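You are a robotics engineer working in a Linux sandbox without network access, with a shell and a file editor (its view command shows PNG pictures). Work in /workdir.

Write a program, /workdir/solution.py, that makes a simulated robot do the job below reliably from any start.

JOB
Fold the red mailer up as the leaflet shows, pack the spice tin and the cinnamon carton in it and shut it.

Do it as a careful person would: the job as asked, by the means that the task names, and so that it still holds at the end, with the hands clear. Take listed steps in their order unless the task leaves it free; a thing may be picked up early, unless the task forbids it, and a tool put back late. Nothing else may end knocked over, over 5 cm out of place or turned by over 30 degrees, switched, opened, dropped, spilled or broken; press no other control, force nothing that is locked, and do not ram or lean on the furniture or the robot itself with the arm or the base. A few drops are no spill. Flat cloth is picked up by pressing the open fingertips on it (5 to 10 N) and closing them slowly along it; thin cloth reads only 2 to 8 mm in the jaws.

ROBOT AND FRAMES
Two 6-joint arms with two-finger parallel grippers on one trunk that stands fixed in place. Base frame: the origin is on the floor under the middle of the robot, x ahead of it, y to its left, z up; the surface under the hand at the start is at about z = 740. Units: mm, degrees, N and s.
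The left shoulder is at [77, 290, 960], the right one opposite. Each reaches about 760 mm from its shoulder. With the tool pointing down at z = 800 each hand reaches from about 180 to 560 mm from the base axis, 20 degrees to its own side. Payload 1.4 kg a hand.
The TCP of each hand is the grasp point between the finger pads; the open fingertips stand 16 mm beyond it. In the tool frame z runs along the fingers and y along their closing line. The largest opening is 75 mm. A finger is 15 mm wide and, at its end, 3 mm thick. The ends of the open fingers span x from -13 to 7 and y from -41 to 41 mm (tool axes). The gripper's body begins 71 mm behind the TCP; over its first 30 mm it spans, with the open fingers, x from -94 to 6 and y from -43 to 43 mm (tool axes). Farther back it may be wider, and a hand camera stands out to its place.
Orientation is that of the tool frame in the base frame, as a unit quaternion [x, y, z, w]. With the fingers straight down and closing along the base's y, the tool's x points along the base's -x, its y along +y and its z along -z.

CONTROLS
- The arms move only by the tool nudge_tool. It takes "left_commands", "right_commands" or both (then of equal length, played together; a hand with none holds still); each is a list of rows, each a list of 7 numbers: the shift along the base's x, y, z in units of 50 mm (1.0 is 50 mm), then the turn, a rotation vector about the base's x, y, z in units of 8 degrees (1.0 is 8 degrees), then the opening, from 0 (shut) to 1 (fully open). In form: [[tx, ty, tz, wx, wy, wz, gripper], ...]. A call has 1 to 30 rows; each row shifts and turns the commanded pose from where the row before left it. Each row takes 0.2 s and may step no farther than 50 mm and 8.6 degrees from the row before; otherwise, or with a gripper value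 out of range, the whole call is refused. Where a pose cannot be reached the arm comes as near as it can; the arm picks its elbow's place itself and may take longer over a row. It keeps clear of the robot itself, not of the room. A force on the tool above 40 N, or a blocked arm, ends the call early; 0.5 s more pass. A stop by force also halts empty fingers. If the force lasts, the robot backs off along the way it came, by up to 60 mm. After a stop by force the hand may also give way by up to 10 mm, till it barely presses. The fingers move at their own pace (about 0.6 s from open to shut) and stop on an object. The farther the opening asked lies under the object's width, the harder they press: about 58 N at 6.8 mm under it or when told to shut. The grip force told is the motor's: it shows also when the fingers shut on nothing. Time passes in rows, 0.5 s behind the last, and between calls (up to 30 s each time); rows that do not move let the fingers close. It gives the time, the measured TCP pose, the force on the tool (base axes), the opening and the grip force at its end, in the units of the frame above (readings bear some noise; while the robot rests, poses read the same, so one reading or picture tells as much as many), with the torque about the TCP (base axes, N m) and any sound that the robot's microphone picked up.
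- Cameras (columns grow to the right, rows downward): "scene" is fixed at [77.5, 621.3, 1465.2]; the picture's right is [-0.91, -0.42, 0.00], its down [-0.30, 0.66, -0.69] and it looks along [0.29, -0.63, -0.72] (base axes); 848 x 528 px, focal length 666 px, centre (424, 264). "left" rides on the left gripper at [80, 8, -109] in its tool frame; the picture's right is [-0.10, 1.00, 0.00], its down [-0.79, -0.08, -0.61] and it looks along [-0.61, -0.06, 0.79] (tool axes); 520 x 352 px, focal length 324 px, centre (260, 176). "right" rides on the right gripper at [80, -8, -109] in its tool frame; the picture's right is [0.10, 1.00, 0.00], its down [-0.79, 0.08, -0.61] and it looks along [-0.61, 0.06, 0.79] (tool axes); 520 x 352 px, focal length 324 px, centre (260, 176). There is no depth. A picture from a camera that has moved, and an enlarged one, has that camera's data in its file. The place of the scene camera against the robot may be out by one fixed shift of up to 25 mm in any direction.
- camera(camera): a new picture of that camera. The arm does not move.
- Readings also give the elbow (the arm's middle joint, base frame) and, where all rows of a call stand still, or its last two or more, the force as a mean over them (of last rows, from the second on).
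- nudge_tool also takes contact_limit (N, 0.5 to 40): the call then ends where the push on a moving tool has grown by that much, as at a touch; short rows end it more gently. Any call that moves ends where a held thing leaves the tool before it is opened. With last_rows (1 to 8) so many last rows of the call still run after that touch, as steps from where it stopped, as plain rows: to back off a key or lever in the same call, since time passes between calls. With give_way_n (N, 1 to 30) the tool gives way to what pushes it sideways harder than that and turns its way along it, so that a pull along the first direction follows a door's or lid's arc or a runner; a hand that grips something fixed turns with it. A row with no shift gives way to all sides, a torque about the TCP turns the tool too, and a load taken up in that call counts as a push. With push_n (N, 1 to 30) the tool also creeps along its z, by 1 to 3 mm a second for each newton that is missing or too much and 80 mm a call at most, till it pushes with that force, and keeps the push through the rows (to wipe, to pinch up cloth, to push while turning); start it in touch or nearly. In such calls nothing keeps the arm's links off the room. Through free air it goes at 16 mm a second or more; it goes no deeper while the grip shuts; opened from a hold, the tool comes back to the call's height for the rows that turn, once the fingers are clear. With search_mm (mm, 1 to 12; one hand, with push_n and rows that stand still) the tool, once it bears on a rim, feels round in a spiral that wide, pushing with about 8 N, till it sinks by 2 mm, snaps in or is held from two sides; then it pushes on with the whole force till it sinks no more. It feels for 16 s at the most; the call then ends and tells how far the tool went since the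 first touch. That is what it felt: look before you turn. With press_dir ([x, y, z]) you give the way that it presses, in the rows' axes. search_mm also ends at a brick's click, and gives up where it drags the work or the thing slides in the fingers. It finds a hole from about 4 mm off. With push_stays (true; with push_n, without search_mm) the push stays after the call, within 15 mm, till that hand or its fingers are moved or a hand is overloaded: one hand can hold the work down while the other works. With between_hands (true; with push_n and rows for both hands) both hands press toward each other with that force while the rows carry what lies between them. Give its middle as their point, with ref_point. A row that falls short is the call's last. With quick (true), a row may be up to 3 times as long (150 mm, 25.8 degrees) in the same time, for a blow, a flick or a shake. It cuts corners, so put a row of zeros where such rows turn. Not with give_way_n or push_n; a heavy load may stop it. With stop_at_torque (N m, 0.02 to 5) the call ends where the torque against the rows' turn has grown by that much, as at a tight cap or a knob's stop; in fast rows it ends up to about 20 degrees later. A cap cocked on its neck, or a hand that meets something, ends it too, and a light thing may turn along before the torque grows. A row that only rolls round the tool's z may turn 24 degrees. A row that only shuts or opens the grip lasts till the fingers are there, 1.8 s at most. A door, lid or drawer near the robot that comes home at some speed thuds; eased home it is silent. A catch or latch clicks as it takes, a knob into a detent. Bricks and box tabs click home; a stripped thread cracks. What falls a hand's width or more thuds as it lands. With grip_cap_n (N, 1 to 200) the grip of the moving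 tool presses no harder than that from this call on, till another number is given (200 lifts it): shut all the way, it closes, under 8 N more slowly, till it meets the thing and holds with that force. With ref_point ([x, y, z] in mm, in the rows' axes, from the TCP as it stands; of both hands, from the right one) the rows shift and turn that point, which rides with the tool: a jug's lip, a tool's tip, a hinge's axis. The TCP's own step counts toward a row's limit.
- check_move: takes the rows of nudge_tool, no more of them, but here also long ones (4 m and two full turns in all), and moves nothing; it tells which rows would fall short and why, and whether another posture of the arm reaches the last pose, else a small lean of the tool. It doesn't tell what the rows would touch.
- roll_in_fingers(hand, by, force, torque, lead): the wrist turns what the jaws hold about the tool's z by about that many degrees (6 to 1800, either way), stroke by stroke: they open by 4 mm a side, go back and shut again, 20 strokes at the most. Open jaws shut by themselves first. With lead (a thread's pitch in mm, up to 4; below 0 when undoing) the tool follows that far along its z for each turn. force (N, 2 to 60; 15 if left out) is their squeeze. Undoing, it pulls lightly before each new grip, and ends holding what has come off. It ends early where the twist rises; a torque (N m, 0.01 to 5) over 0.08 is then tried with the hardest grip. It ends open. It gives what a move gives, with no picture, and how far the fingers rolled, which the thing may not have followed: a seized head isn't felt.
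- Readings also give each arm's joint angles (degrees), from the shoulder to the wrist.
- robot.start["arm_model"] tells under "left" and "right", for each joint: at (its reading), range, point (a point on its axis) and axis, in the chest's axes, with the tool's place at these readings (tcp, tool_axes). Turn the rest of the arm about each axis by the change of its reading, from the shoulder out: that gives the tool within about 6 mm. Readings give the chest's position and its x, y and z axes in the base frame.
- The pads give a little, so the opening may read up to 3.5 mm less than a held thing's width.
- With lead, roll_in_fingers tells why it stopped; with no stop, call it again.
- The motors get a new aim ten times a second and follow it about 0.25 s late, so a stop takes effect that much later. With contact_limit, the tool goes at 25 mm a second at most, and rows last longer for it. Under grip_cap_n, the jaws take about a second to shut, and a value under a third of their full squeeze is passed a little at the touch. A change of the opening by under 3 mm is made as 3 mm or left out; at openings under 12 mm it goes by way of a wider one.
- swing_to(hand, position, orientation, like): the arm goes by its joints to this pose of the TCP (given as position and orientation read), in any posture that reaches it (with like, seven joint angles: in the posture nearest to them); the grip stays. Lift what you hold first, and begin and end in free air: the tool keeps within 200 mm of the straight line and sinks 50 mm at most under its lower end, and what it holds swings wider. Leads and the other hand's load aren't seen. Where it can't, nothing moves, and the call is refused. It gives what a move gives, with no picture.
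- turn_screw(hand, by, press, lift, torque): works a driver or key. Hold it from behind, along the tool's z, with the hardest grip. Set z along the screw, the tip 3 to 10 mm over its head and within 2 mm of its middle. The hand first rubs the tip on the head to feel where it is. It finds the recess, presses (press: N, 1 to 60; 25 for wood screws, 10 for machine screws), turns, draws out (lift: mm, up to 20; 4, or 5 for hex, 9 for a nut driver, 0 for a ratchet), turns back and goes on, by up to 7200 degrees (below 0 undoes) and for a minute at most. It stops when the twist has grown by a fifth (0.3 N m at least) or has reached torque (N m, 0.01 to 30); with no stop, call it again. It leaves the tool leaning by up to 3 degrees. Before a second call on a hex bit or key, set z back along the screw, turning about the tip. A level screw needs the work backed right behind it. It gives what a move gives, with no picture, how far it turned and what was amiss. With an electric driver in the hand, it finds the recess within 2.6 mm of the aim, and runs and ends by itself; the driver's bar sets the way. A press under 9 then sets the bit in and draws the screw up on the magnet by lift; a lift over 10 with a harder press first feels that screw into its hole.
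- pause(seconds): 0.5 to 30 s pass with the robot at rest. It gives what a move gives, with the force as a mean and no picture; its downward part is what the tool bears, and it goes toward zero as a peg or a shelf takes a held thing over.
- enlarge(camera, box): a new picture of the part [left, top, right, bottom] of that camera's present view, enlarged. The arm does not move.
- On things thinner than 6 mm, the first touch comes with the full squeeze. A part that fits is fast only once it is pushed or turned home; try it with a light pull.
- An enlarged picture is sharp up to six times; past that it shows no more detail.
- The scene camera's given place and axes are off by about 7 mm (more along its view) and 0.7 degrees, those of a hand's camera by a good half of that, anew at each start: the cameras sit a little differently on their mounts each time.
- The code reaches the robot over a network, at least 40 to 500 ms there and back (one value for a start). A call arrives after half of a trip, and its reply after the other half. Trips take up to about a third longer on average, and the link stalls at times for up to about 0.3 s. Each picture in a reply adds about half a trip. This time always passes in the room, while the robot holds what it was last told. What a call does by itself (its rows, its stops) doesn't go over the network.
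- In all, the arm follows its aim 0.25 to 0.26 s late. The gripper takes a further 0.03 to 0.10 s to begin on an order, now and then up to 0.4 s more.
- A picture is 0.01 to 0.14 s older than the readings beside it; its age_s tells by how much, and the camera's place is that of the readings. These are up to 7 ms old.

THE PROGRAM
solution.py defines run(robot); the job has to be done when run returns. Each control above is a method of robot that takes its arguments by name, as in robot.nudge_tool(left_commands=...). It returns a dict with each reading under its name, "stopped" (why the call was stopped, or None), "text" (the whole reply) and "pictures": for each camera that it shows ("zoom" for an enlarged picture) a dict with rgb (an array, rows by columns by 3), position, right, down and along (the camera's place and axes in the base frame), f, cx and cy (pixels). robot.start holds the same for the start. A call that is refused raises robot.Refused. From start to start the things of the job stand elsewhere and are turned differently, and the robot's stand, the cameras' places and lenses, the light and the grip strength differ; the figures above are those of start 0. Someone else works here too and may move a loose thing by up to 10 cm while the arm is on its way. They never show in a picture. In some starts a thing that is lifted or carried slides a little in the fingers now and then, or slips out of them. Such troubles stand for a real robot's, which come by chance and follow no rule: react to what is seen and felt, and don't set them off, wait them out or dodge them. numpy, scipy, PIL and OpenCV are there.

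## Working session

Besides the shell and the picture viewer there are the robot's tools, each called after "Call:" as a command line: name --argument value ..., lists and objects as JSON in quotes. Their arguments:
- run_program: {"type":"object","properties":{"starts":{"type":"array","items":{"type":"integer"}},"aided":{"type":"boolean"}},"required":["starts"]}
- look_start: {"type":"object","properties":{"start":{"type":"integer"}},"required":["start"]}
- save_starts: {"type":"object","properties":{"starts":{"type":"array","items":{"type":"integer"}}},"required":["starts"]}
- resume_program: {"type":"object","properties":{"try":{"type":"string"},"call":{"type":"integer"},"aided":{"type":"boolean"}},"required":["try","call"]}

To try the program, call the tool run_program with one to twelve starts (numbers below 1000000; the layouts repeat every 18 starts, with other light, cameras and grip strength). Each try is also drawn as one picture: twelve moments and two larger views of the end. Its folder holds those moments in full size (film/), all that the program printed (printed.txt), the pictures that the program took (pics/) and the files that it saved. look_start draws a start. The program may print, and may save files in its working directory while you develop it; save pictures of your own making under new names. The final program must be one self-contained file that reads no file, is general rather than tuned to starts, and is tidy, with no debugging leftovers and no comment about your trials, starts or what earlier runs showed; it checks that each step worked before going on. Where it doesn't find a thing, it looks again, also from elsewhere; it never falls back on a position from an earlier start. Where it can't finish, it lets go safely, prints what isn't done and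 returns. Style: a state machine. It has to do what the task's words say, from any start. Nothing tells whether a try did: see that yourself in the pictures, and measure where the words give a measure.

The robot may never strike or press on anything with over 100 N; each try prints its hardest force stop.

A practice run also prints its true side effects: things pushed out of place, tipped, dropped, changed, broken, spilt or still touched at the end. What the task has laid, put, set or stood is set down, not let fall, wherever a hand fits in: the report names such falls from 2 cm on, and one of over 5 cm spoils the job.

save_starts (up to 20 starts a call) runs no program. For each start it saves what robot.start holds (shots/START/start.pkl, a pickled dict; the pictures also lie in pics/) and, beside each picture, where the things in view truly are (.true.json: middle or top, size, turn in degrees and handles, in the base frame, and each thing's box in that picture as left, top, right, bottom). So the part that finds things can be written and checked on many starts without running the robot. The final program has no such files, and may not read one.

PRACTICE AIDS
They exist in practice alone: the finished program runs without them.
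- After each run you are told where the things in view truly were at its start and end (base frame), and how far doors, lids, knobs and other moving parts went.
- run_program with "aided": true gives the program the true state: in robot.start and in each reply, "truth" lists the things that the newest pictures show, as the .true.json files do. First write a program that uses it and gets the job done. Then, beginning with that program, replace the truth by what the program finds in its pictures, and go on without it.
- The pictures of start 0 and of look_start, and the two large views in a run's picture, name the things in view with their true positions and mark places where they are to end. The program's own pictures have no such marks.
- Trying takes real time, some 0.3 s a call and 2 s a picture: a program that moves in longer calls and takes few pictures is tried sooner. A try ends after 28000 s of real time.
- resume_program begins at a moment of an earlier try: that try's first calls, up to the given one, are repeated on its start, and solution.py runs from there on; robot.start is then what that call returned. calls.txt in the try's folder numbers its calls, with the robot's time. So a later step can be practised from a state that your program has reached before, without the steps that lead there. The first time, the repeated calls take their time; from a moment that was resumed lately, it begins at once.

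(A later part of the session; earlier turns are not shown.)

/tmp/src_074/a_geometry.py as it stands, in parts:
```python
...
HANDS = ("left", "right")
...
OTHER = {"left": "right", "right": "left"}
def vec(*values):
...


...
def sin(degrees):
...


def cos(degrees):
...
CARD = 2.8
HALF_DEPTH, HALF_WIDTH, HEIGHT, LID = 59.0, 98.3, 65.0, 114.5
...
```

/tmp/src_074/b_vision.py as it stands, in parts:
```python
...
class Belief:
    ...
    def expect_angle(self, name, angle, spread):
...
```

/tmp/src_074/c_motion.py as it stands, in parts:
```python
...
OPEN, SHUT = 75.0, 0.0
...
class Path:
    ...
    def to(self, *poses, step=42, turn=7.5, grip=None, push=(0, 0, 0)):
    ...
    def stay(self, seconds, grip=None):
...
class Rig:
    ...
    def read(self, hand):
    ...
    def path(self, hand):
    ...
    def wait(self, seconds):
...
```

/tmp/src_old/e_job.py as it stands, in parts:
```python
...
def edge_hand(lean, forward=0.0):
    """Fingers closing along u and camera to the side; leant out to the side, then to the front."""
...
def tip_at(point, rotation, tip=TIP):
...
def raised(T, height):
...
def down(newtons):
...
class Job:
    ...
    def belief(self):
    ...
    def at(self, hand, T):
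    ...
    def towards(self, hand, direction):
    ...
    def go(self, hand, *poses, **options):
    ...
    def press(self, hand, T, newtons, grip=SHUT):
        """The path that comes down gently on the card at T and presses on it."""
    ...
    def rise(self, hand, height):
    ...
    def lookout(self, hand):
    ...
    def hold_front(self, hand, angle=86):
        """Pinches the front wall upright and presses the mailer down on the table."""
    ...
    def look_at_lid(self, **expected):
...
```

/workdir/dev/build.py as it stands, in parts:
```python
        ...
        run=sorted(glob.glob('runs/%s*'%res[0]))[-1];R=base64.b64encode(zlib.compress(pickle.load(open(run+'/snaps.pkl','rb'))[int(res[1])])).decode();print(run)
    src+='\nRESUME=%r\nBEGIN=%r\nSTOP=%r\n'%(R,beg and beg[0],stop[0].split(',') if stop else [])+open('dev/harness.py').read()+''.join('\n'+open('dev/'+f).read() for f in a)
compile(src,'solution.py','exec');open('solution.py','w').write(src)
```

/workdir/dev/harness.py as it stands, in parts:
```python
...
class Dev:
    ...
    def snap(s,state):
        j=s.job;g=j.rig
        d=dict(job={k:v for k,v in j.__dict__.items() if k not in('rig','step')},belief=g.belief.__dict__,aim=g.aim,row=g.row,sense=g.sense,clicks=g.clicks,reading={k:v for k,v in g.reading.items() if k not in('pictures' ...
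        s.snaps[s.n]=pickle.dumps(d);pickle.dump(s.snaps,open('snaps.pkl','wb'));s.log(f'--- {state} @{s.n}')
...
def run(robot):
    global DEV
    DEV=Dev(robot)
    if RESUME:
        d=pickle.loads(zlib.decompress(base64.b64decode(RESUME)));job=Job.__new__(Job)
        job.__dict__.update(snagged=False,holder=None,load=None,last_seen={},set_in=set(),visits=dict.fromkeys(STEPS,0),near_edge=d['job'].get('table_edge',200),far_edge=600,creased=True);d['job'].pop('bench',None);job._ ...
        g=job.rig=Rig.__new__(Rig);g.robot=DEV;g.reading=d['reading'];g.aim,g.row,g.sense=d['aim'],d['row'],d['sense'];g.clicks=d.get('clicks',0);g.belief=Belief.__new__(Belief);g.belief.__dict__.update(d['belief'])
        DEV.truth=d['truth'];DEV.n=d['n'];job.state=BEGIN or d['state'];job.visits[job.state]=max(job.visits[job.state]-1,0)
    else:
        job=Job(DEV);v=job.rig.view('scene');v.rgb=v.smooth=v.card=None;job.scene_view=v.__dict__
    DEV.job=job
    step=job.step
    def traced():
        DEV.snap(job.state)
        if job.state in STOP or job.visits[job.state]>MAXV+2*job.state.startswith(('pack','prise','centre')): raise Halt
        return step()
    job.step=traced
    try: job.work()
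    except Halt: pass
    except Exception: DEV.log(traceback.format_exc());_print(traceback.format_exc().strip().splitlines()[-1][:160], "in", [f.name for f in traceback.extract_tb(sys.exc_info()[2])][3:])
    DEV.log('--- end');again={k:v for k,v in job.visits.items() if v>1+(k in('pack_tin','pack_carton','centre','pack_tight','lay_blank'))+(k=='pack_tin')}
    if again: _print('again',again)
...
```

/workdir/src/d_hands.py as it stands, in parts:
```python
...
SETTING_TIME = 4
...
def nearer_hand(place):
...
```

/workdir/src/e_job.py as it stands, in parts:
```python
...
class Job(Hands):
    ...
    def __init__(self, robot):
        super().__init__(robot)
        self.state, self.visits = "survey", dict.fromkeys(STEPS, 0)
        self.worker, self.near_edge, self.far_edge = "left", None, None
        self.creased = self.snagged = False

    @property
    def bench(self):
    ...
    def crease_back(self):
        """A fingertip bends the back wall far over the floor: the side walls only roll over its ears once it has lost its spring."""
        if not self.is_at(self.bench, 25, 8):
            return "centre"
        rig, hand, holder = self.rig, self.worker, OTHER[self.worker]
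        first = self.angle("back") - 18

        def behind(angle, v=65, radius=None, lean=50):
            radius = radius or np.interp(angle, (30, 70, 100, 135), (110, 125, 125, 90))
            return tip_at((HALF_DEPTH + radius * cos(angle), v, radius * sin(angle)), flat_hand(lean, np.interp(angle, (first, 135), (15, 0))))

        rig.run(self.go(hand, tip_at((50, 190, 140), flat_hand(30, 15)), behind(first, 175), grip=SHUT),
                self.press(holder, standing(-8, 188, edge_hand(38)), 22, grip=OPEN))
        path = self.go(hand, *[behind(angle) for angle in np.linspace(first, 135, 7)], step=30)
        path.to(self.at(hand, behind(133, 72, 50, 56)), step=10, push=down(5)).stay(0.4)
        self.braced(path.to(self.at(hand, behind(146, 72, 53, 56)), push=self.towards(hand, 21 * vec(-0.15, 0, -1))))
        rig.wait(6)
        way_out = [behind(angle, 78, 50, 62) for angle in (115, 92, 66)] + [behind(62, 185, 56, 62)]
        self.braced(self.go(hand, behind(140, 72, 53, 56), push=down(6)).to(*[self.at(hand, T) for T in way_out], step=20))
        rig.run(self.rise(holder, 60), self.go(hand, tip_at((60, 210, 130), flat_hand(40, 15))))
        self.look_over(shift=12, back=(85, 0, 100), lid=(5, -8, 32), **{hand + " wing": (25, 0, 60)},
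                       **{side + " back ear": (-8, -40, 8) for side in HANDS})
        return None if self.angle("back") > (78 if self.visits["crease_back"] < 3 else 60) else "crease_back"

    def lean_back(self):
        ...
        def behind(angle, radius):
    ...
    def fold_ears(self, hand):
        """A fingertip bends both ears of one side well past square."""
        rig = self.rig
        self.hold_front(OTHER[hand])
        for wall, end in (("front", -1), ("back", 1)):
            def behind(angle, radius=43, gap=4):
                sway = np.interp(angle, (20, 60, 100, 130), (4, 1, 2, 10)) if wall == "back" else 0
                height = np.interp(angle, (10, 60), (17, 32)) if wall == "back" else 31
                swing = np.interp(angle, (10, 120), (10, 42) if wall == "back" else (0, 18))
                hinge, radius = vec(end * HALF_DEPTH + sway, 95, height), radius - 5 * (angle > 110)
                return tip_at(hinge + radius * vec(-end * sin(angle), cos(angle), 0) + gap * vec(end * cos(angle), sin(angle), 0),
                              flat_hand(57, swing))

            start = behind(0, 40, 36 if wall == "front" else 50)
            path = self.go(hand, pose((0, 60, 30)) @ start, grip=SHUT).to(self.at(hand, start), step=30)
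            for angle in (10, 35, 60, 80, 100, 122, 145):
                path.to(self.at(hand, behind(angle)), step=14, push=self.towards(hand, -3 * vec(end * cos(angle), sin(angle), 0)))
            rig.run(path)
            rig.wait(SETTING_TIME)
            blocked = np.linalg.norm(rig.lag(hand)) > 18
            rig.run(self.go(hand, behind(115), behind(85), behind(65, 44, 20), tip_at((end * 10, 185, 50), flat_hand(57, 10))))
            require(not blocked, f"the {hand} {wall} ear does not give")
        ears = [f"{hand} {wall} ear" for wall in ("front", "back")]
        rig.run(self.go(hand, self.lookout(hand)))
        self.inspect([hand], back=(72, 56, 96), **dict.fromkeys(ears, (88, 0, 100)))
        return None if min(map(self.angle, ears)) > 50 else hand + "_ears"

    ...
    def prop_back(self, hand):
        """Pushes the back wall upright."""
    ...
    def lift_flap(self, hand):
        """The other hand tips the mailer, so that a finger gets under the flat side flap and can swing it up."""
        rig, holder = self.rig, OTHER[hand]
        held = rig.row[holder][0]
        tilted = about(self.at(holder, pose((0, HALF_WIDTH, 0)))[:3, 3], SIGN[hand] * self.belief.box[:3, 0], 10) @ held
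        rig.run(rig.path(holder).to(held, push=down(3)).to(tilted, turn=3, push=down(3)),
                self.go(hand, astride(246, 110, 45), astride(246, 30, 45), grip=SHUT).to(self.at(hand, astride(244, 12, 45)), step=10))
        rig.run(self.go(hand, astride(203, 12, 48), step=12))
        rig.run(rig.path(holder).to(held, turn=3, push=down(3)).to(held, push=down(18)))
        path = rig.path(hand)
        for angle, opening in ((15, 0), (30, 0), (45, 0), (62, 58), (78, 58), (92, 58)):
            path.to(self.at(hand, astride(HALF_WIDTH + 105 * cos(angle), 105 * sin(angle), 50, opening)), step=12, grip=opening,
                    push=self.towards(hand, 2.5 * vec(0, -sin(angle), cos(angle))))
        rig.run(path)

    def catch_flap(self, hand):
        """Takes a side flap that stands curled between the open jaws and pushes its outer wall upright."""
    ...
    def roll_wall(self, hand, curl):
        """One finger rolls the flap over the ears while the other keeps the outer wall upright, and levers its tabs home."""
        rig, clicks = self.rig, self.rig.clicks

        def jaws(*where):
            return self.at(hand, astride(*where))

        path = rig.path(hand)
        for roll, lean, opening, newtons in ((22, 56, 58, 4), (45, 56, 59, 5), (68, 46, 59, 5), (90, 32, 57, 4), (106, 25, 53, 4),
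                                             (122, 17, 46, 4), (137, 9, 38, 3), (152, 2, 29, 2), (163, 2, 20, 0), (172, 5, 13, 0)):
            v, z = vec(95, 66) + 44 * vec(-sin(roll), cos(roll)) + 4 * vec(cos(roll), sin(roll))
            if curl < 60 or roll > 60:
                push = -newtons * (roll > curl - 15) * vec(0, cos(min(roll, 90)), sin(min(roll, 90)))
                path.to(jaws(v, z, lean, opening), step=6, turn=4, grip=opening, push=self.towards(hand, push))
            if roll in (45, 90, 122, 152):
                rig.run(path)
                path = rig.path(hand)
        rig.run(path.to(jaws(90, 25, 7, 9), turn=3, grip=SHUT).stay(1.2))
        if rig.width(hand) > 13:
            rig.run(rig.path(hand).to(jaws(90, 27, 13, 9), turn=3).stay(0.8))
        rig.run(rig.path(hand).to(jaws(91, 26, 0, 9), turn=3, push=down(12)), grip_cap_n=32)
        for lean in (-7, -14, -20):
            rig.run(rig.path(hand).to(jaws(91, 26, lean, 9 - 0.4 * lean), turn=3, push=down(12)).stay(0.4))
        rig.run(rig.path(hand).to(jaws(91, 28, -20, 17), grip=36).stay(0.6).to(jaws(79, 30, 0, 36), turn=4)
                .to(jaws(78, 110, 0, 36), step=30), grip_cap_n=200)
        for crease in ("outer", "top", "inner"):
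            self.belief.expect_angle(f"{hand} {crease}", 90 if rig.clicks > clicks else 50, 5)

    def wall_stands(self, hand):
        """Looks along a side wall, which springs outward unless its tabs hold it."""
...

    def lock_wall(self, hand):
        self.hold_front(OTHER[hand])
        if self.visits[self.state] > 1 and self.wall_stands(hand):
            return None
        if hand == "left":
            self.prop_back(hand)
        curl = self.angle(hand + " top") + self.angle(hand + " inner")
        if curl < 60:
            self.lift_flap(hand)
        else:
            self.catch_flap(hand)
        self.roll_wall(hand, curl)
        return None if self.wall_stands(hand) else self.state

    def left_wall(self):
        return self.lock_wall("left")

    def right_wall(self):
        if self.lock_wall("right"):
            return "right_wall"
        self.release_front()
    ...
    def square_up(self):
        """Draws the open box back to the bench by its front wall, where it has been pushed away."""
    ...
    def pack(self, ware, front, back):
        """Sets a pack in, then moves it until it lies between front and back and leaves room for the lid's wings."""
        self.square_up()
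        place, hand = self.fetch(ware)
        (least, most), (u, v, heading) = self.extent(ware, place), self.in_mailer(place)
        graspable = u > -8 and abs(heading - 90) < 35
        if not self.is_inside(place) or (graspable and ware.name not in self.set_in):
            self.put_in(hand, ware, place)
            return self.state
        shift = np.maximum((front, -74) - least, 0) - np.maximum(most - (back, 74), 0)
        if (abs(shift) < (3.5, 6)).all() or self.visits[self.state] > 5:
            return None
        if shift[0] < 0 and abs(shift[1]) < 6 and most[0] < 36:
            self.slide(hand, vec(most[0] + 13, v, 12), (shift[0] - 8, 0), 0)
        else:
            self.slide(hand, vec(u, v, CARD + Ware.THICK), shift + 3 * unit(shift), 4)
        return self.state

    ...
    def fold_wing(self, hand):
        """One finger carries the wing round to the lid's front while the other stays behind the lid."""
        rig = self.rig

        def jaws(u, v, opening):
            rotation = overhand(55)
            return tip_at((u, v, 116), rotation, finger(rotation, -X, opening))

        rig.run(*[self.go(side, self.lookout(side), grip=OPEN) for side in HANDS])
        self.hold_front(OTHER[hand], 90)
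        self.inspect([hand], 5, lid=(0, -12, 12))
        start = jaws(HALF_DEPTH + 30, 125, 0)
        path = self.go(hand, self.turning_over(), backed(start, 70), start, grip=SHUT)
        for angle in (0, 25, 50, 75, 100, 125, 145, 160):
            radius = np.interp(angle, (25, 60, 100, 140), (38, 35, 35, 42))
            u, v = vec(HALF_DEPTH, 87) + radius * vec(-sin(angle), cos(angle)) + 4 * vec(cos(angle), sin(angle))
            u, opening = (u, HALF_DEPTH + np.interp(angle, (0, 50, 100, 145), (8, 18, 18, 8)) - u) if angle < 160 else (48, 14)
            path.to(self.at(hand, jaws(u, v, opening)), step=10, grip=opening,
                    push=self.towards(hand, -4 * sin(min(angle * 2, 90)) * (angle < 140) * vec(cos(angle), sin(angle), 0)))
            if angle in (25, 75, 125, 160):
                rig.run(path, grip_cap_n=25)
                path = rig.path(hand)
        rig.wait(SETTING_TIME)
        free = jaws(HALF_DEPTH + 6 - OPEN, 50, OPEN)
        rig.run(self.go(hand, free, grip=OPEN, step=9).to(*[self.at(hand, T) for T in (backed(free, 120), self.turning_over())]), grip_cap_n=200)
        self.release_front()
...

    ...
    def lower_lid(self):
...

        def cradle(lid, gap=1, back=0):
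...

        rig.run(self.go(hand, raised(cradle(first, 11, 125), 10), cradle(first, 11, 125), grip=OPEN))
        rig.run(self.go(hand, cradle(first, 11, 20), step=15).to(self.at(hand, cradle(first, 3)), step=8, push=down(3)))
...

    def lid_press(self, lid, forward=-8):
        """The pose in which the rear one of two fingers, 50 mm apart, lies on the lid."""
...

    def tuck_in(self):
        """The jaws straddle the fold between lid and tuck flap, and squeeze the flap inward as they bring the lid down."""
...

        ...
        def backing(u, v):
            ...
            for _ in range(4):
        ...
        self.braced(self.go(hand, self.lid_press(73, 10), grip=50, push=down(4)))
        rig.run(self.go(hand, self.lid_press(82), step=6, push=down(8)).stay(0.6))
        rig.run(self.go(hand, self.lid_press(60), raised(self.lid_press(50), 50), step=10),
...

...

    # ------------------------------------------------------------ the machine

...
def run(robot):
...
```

```bash
cd /workdir; dev/tr.sh 075_start30 60 112 170 | sed -n '/--- centre/,$p' | grep -v "hover\|look_over\|pause\|^fit.*[^0-9]$" | awk '!(/fit/ && (++n%2))' | cut -c1-150 | head -32; echo ...; dev/tr.sh 075_start30 244 263 190 | grep -v "pause" | cut -c1-180
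```

```text
--- centre @62
--- crease_back @62
63 crease_back l:[170 176 27] lag[-4 -1 -3] F[-9 -1 2] w0 r:[-10 -185 1] lag[2 1 4] F[-1 -2 20] w74 [408 3 742 0]
64 crease_back l:[20 87 -3] lag[-5 -15 32] F[7 1 12] w0 r:[-11 -184 2] lag[3 -1 3] F[-1 1 17] w74 [382 2 742 8] BW=87 LBE=7 LLW=12
66 crease_back l:[85 184 50] lag[0 1 -1] F[-5 -2 1] w0 r:[-13 -182 2] lag[5 -3 4] F[0 -2 20] w74 [378 2 742 9] BW=48 LBE=1 LLW=16
67 crease_back l:[60 209 127] lag[0 1 3] F[2 1 -1] w0 r:[-8 -183 67] lag[0 -2 -1] F[0 -1 -2] w74 [378 2 742 9]
fit 0.82/133 [371.7 -0.5 9.9] b=47 lbe=2 lw=17 rbe=8
--- crease_back @70
--- centre @70
72 drag l:[-3 127 3] lag[3 0 0] F[-1 1 11] w0 r:[-1 -128 3] lag[1 1 1] F[3 1 11] w0 [378 2 9]
73 drag l:[51 121 3] lag[12 -2 0] F[-6 3 8] w0 r:[20 -137 3] lag[-1 2 0] F[-5 0 5] w0 [410 2 4] BW=45
74 drag l:[62 117 94] lag[0 2 -1] F[-1 0 -2] w0 r:[20 -135 93] lag[-1 0 0] F[0 0 -2] w0 [411 2 3]
fit 0.75/102 [404.9 -0.4 4.2] b=45 lbe=2 lw=17
--- centre @77
--- crease_back @77
78 crease_back l:[156 175 51] lag[2 0 -2] F[-7 -1 1] w0 r:[-12 -185 1] lag[4 1 4] F[-2 -1 20] w75 [411 2 742 3]
79 crease_back l:[22 71 19] lag[-7 1 11] F[5 -1 17] w0 r:[-12 -186 2] lag[4 1 4] F[-4 0 19] w75 [406 2 5] BW=139 LBE=-5 RBE=-5
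81 crease_back l:[85 185 51] lag[0 0 -1] F[-5 -2 2] w0 r:[-13 -185 1] lag[5 0 4] F[0 -3 20] w75 [405 2 742 5] BW=83 LBE=-3 RBE=-5
82 crease_back l:[57 210 128] lag[3 0 2] F[-1 0 -1] w0 r:[-7 -186 69] lag[-1 1 -3] F[-1 1 -2] w75 [405 2 742 5]
fit 0.84/112 [398.7 -1.2 5.7] b=83 lbe=-2 lw=26 rbe=-2
--- lean_back @85
86 take_wing l:[53 152 170] lag[1 -2 0] F[-3 1 0] w75 r:[-23 -187 3] lag[3 2 3] F[0 -1 13] w75 [405 2 742 5]
87 take_wing l:[62 108 127] lag[3 -1 4] F[-2 1 0] w2 [405 2 742 5] LLW=20
88 lean_back l:[89 106 115] lag[3 2 3] F[5 0 -1] w75 [405 2 742 5] BW=75 LLW=1
89 leave_wing l:[26 184 149] lag[1 3 3] F[5 0 0] w75 [405 2 742 5]
90 lean_back r:[-20 -184 65] lag[0 0 0] F[1 -1 -2] w75 [405 2 742 5]
fit 0.84/116 [398.7 -1.2 5.7] b=76 lbe=-2 rbe=-2
--- raise_front @93
94 scoop_front r:[-21 -59 0] lag[6 4 5] F[0 -1 22] w0 [405 2 5]
95 prise l:[-94 55 63] lag[2 1 1] F[0 1 1] w75 [405 2 5]
97 prise l:[-93 56 16] lag[1 0 -1] F[1 0 3] w75 [405 2 5]
98 settle l:[-94 57 3] lag[2 0 0] F[-1 1 1] w75 T[2 4 3] [405 2 5]
...
fit 0.97/139 [387.1 9.9 -0.4] f=90 b=89
fit 0.89/139 [389.2 10.8 -0.5] f=90 b=89
246 fold_tuck l:[60 148 181] lag[-1 1 3] F[2 1 0] w50 r:[92 -158 227] lag[2 3 0] F[-4 1 -1] w0 [395 13 -1]
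247 fold_tuck l:[61 59 134] lag[-2 -1 -2] F[-2 1 4] w2 [401 9 -1] carton[434 -6 753 87 0]in[33 -14 13] LLW=-2 lid=0 tin[386 20 753 86 0]in[-15 11 13]
248 fold_tuck r:[73 -28 227] lag[-2 3 -1] F[7 1 2] w0 [401 8 -1] TF=2
249 fold_tuck l:[61 59 134] lag[-2 -1 -2] F[-10 1 2] w2 r:[61 -28 226] lag[-3 4 2] F[8 -1 1] w21 [401 8 742 -2] carton[434 -8 753 85 0]in[34 -15 13] lid=3 TF=16
250 fold_tuck l:[61 59 134] lag[-2 -1 -2] F[-5 2 1] w2 r:[61 -28 224] lag[-10 5 -3] F[8 -2 3] w28 [401 8 742 -3] tin[387 20 753 84 0]in[-15 11 13] TF=18
251 fold_tuck l:[61 59 134] lag[-2 -1 -2] F[-6 4 2] w2 r:[56 -28 221] lag[-7 5 -2] F[7 -1 3] w31 [402 8 -3] TF=26
252 fold_tuck l:[61 59 134] lag[-2 -1 -2] F[-1 3 0] w2 r:[46 -28 208] lag[-1 4 4] F[1 -2 4] w35 [402 8 742 -3] TF=49
253 fold_tuck l:[61 57 134] lag[-2 1 -2] F[-2 1 2] w2 r:[36 -25 190] lag[8 1 5] F[-1 0 4] w41 [403 7 -2] TF=76
254 fold_tuck l:[60 56 134] lag[-1 2 -2] F[2 1 3] w2 r:[45 -24 179] lag[-2 -1 -3] F[0 0 5] w46 [403 7 742 -2] tin[388 18 753 85 0]in[-15 10 13] TF=87
255 fold_tuck l:[60 56 134] lag[-1 2 -2] F[0 3 3] w2 r:[45 -25 176] lag[-3 -2 -2] F[5 1 5] w46 [403 7 -2] TF=93
256 fold_tuck l:[61 56 134] lag[-2 2 -2] F[-1 2 2] w2 r:[55 -119 302] lag[2 4 -1] F[-7 1 -3] w45 [403 6 -1] carton[436 -9 753 86 0]in[33 -14 13] lid=1 TF=47
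257 fold_tuck l:[12 226 163] lag[-2 -1 2] F[8 1 1] w50 [403 6 -1] LLW=5
258 look_at_lid l:[12 149 230] lag[-2 1 0] F[6 -1 2] w75 r:[10 -152 227] lag[0 2 3] F[4 0 1] w74 [403 6 -1]
fit 0.92/197 [394.9 1.5 -0.9] f=90 b=89 l=3 t=46
fit 0.90/174 [397.1 4.1 -0.8] f=90 b=89 l=4 t=45
--- right_wing @260
261 fold_wing l:[0 215 160] lag[0 0 0] F[2 0 2] w75 r:[0 -218 160] lag[0 3 0] F[1 1 1] w74 [403 6 -1]
262 hold_front l:[-59 56 25] lag[0 2 1] F[-1 0 1] w0 [396 -57 0] carton[429 -71 753 88 0]in[33 -14 13] tin[381 -45 753 88 0]in[-15 12 13]
!!! Could not fold the lid's right wing: the front wall is not in the jaws
--- right_wing @262
263 let_go l:[-60 54 22] lag[2 2 3] F[-1 1 1] w14 [396 -57 0]
```

```bash
cd /workdir; dev/tr.sh 075_start30 264 274 150 | grep -v "let_go\|overview"; echo; dev/tr.sh 075_start30 180 222 150 | grep "sight\|slide.*tin\|set_down.*tin"; echo; dev/tr.sh 075_start28 195 250 150 | grep "sight spice\|slide.*tin\|set_down.*tin"| head -12; echo;  dev/tr.sh 075_start28 318 345 170 | grep "tuck_in\|fit" | grep "lid=\|TF=\|fit" | sed 's/ r:\[.* w0//;s/carton[^ ]* [^i]*in\[[^]]*\]//;s/tin\[[^]]*\]in\[[^]]*\]//' | cut -c1-120
```

```text
fit 0.89/118 [392.5 -56.3 1.5] f=90 b=89 l=3 t=76
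fit 0.92/211 [392.3 -57.5 1.5] f=90 b=89 l=3 t=77
fit 1.00/208 [391.9 -57.9 1.4] f=90 b=89 l=3 t=77
--- right_wing @270
271 fold_wing l:[0 213 157] lag[0 2 3] F[1 -2 0] w75 r:[-2 -218 159] lag[2 3 1] F[3 1 0] w74 [396 -57 0]
272 hold_front l:[-36 28 63] lag[-23 30 -37] F[-1 2 13] w0 [420 -137 -4] carton[452 -154 753 84 0]in[33 -15 13] FW=90 tin[404 -122 753 83 0]in[-17 14 
!!! Could not fold the lid's right wing: the front wall is not in the jaws
--- right_wing @272

sight spice left [521.5 434.5 7.6] mis 1.6 err [-11.5 3.5]
194 set_down l:[-3 7 21] lag[4 -3 -3] F[0 -1 8] w52 [395 13 -1] tin[399 23 757 88 8]in[4 10 17]
195 set_down l:[-11 20 82] lag[1 1 3] F[2 -3 -2] w56 [395 13 -1] tin[397 24 753 89 0]in[2 11 13]
sight spice left [387.9 16.7 90.6] mis 2.1 err [-9.1 -7.3]
200 slide l:[12 7 13] lag[-5 2 -1] F[0 2 0] w0 [395 13 -1] lid=-1 tin[380 24 753 88 0]in[-15 11 13]
201 slide l:[1 217 159] lag[-1 -2 1] F[-4 1 -2] w0 [395 13 -1] tin[376 25 753 89 0]in[-19 12 13]
sight spice left [367.1 16.6 -88.6] mis 3.7 err [-8.9 -8.4]
sight spice left [365.8 15.8 91.6] mis 3.9 err [-9.2 -9.2]
210 slide l:[8 10 12] lag[-1 3 0] F[-2 3 0] w0 [395 13 -1] tin[374 25 753 89 0]in[-21 12 13]
sight spice left [363.9 15.6 90.7] mis 4.0 err [-10.1 -9.4]
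sight cinna right [646.9 -193.7 -5.1] mis 1.4 err [-4.1 -5.7]
sight cinna right [615.6 -206.8 174.2] mis 1.1 err [-2.4 -7.8]

201 set_down l:[-2 10 17] lag[4 -6 3] F[-2 0 5] w52 [388 3 -1] tin[392 16 757 -90 9]in[4 13 17]
202 set_down l:[-9 16 86] lag[-1 -2 2] F[-3 1 -2] w57 [388 3 -1] tin[392 16 753 -90 0]in[4 13 13]
sight spice left [393.6 11.9 91.6] mis 1.9 err [1.6 -4.1]
207 slide l:[11 10 14] lag[-4 0 -2] F[-1 1 1] w0 [388 3 -1] tin[372 15 753 -87 0]in[-16 12 13]
208 slide l:[-2 217 155] lag[2 -2 5] F[1 0 -1] w0 [388 3 -1] tin[370 15 753 -87 0]in[-18 12 13]
sight spice left [370.6 9.7 93.9] mis 0.9 err [0.6 -5.3]
213 slide l:[0 218 158] lag[0 -3 2] F[-1 0 -3] w0 [388 3 -1] tin[367 16 753 -87 0]in[-21 13 13]
sight spice right [377.1 17.1 94.5] mis 1.0 err [10.1 1.1]
217 slide r:[6 17 12] lag[1 -4 0] F[-2 -3 0] w0 [388 3 -1] tin[363 17 753 -87 0]in[-25 14 13]
sight spice left [367.5 4.1 -88.6] mis 4.9 err [1.5 -2.9]
234 set_down r:[12 -19 94] lag[1 -2 2] F[4 2 -1] w48 [391 -11 -5] carton[420 -20 753 -96 0]in[30 -6 13] tin[363 6 753 -94 0]in[-29 14 13]
sight spice right [372.3 8.2 86.9] mis 1.7 err [9.3 2.2]

318 tuck_in l:[-32 -9 119] lag[7 -2 1] F[3 -3 3] w47 [391 -22 -2] lid=51 TF=90
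319 tuck_in l:[-30 -9 119] lag[5 -2 1] F[-1 -1 3] w47 [391 -22 -2] TF=93
320 tuck_in l:[-28 -9 121] lag[2 -2 0] F[-4 1 3] w47 [391 -22 -2] lid=49 TF=96
321 tuck_in l:[-23 -10 118] lag[-1 -2 -4] F[-3 -1 5] w41 [390 -23 -1] lid=51 RLW=95  TF=124
322 tuck_in l:[-21 -11 117] lag[-4 -1 -3] F[-3 -1 4] w41 [390 -23 -1]  lid=49 TF=127
323 tuck_in l:[-20 -11 116] lag[-6 0 -2] F[-1 -1 5] w41 [388 -23 -1] lid=46 TF=129
324 tuck_in l:[-20 -12 116] lag[-7 0 -2] F[0 -2 3] w40 [388 -22 -1]  lid=43 tin[374 -2 753 -91 
325 tuck_in l:[-25 -13 103] lag[-9 1 -2] F[1 -1 3] w39 [387 -23 -1] lid=50 TF=133
329 tuck_in l:[-35 -15 90] lag[-3 3 -3] F[2 0 3] w40 [387 -23 -1] lid=61 TF=131
330 tuck_in l:[-35 -14 88] lag[-1 3 0] F[-2 1 6] w40 [387 -23 -1] lid=63
331 tuck_in l:[-35 -12 92] lag[-7 4 -3] F[-2 1 3] w50 [387 -22 -1] TF=112
332 tuck_in l:[-39 -11 87] lag[-5 3 -3] F[-5 1 7] w50 [387 -21 -1] lid=75 TF=101
333 tuck_in l:[-25 -6 173] lag[-1 -2 2] F[-1 -1 -1] w50 [386 -18 -1]  lid=41 tin[372 2 753 -9
fit 1.00/146 [388.2 -19.1 0. ] f=91 b=89 l=43 t=77 lw=87 rw=96
fit 0.88/146 [389.5 -17.2 0.2] f=91 b=89 l=43 t=77 lw=87 rw=96
339 tuck_in l:[-24 -9 132] lag[2 -2 -2] F[0 0 2] w55 [380 -19 -2] lid=43
341 tuck_in l:[-25 -9 130] lag[2 -2 0] F[1 0 2] w55 [380 -19 -2] TF=81
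343 tuck_in l:[-27 -9 123] lag[3 -3 3] F[3 -2 0] w52 [380 -19 -2] lid=48 TF=87
345 tuck_in l:[-25 -9 126] lag[1 -2 0] F[-4 2 -1] w52 [379 -19 -1]  lid=47 tin[365 2 753 -91 0]
```

```bash
cd /workdir; dev/tr.sh 075_start35 250 276 170 | grep "fold_tuck\|fit" | sed 's/ carton[^ ]* [^i]*in\[[^]]*\]//;s/ tin\[[^]]*\]in\[[^]]*\]//;s/fold_tuck //;s/l:\[[^r]*w2 r:/r:/' | cut -c1-120 | head -20
python3 - <<'E'
p='src/e_job.py';s=open(p).read()
def sub(a,b):
    global s
    assert s.count(a)==1,(s.count(a),a)
    s=s.replace(a,b)
def between(a,b,new):
    global s
    i=s.index(a);j=s.index(b,i);s=s[:i]+new+s[j:]
sub("        self.creased = self.snagged = False\n","        self.creased = self.snagged = False\n        self.clicked = set()\n")
sub("def behind(angle, v=65, radius=None, lean=50):","def behind(angle, v=58, radius=None, lean=54):")
sub('''        path = self.go(hand, *[behind(angle) for angle in np.linspace(first, 135, 7)], step=30)
''','''        path = rig.path(hand)
        for angle in np.linspace(first, 135, 7):
            newtons = np.interp(angle, (20, 60, 135), (1, 3.5, 6))
            path.to(self.at(hand, behind(angle)), step=24, push=self.towards(hand, newtons * vec(-sin(angle), 0, cos(angle)) - 1.5 * Y))
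''')
sub('''        return None if self.angle("back") > (78 if self.visits["crease_back"] < 3 else 60) else "crease_back"
''','''        return None if self.angle("back") > np.interp(self.visits["crease_back"], (1, 2, 5), (100, 85, 75)) else "crease_back"
''')
sub('''        rig, clicks = self.rig, self.rig.clicks

        def jaws(*where):''','''        rig = self.rig

        def jaws(*where):''')
sub('''        for crease in ("outer", "top", "inner"):
            self.belief.expect_angle(f"{hand} {crease}", 90 if rig.clicks > clicks else 50, 5)

''','''
    def seat_wall(self, hand):
        """Presses on the top of a side wall that stands although its tabs have not clicked."""
        self.rig.run(self.press(hand, tip_at((12, 95, HEIGHT + CARD), edge_hand(4, 14)), 20).stay(0.6))
        self.rig.run(self.rise(hand, 60))

''')
between("    def lock_wall(self, hand):","    def left_wall(self):",'''    def lock_wall(self, hand):
        self.hold_front(OTHER[hand])
        clicks, again = self.rig.clicks, self.visits[self.state] > 1
        if again and self.wall_stands(hand):
            self.seat_wall(hand)
        else:
            if hand == "left":
                self.prop_back(hand)
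            curl = self.angle(hand + " top") + self.angle(hand + " inner")
            if curl < 60:
                self.lift_flap(hand)
            else:
                self.catch_flap(hand)
            self.roll_wall(hand, curl)
        clicked = self.rig.clicks > clicks
        for crease in ("outer", "top", "inner"):
            self.belief.expect_angle(f"{hand} {crease}", 90 if clicked else 50, 5)
        return None if self.wall_stands(hand) and (clicked or self.visits[self.state] > 4) else self.state

''')
sub("        self.clicked = set()\n","")
sub("(shift[0] - 8, 0), 0)","(shift[0] - 13, 0), 0)")
sub('''        rig.run(*[self.go(side, self.lookout(side), grip=OPEN) for side in HANDS])
        self.hold_front(OTHER[hand], 90)''','''        self.square_up()
        rig.run(*[self.go(side, self.lookout(side), grip=OPEN) for side in HANDS])
        self.hold_front(OTHER[hand], 90)''')
sub('''        rig.run(self.go(hand, raised(cradle(first, 11, 125), 10)''','''        if first < 10:
            self.square_up()
        rig.run(self.go(hand, raised(cradle(first, 11, 125), 10)''')
between('''        rig.run(self.go(hand, self.lid_press(82)''','''    # ------------------------------------------------------------ the machine''','''        self.bear_on_lid(hand)
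        rig.run(self.go(holder, backing(80, 2), backing(95, 150), raised(backing(60, 205), 60)))
        self.look_at_lid(lid=(88, 20, 92), tuck=(90, 48, 120))
        return None if self.angle("lid") > 62 else "tuck_in"

    def press_lid(self):
        """Presses the lid down again for as long as it does not stay shut."""
        hand, first = nearer_hand(self.belief.place), self.angle("lid")
        if first >= 85.5 and self.visits["press_lid"] > 1:
            return None
        self.rig.run(self.go(hand, *[raised(self.lid_press(min(first, 84)), height) for height in (50, 8)], grip=50))
        self.bear_on_lid(hand)
        self.look_at_lid(lid=(90, 20, 92))
        return "press_lid" if self.angle("lid") > 62 else "tuck_in"

''')
sub('''    def tuck_in(self):''','''    def bear_on_lid(self, hand):
        """Presses the lid right down, and holds it there while its crease sets."""
        rig = self.rig
        rig.run(self.go(hand, self.lid_press(84), step=6, push=down(8)).to(self.at(hand, self.lid_press(90)), step=6, push=down(12)))
        rig.wait(SETTING_TIME)
        rig.run(self.go(hand, self.lid_press(84), self.lid_press(76), step=3).to(self.at(hand, raised(self.lid_press(70), 60))))

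    def tuck_in(self):''')
open(p,'w').write(s)
p='dev/harness.py';s=open(p).read()
sub("if k not in('rig','step')}","if k not in('rig','step','load')}")
sub("'pack_tight','lay_blank'))","'pack_tight','lay_blank','crease_back','press_lid'))")
sub("MAXV=4","MAXV=6")
open(p,'w').write(s)
E
```

```text
250 r:[57 -23 195] lag[-18 -2 0] F[1 0 8] w41 [375 1 2]
251 r:[56 -114 299] lag[0 -2 3] F[-2 -1 0] w42 <right hand out of reach, approached as far as the arm can:row 8 (row 8: 
252 l:[11 224 164] lag[-1 1 1] F[6 0 0] w50 [370 -4 2] LLW=-0
fit 0.61/134 [384.8 -12.9 -0.3] f=89 b=87 l=4 t=19 rw=2
fit 0.76/142 [384. -10.6 -0.2] f=89 b=88 l=4 t=18 rw=2
--- @255
fit 0.55/110 [385. -13.2 -0.2] f=89 b=88 l=4 t=18 rw=2
fit 0.70/133 [384.2 -12.9 0.1] f=89 b=88 l=3 t=17 rw=2
259 l:[60 150 182] lag[-1 -1 2] F[6 4 -2] w50 r:[93 -156 227] lag[1 1 0] F[-4 1 -1] w0 [370 -4 2]
260 l:[59 56 135] lag[0 2 -3] F[-3 1 3] w2 [369 -14 1] LWT=73
261 r:[72 -26 226] lag[-1 1 1] F[4 -1 0] w0 [369 -14 1]
262 r:[47 -26 221] lag[6 0 8] F[2 1 0] w21 [369 -14 742 1] TF=22
263 r:[54 -25 216] lag[-9 0 -6] F[1 0 2] w37 [368 -15 0] lid=3 tin[350 -16 753 -91 
264 r:[52 -25 212] lag[-10 -1 -3] F[4 0 2] w37 [368 -15 0] TF=26
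265 r:[52 -25 210] lag[-11 0 -5] F[-2 -1 6] w40 [368 -15 0] TF=27
266 r:[51 -25 207] lag[-11 -1 -5] F[4 0 7] w40 [368 -15 0] TF=30
267 r:[47 -25 203] lag[-7 -1 -3] F[2 -1 9] w40 [368 -15 0] TF=39
268 r:[34 -28 187] lag[5 2 7] F[1 0 6] w43 [368 -15 0] TF=75
269 r:[33 -32 164] lag[6 5 11] F[-3 0 4] w43 [368 -15 0] TF=111
270 r:[56 -116 301] lag[1 1 1] F[-7 2 -3] w43 [369 -16 1] lid=1 TF=56
```

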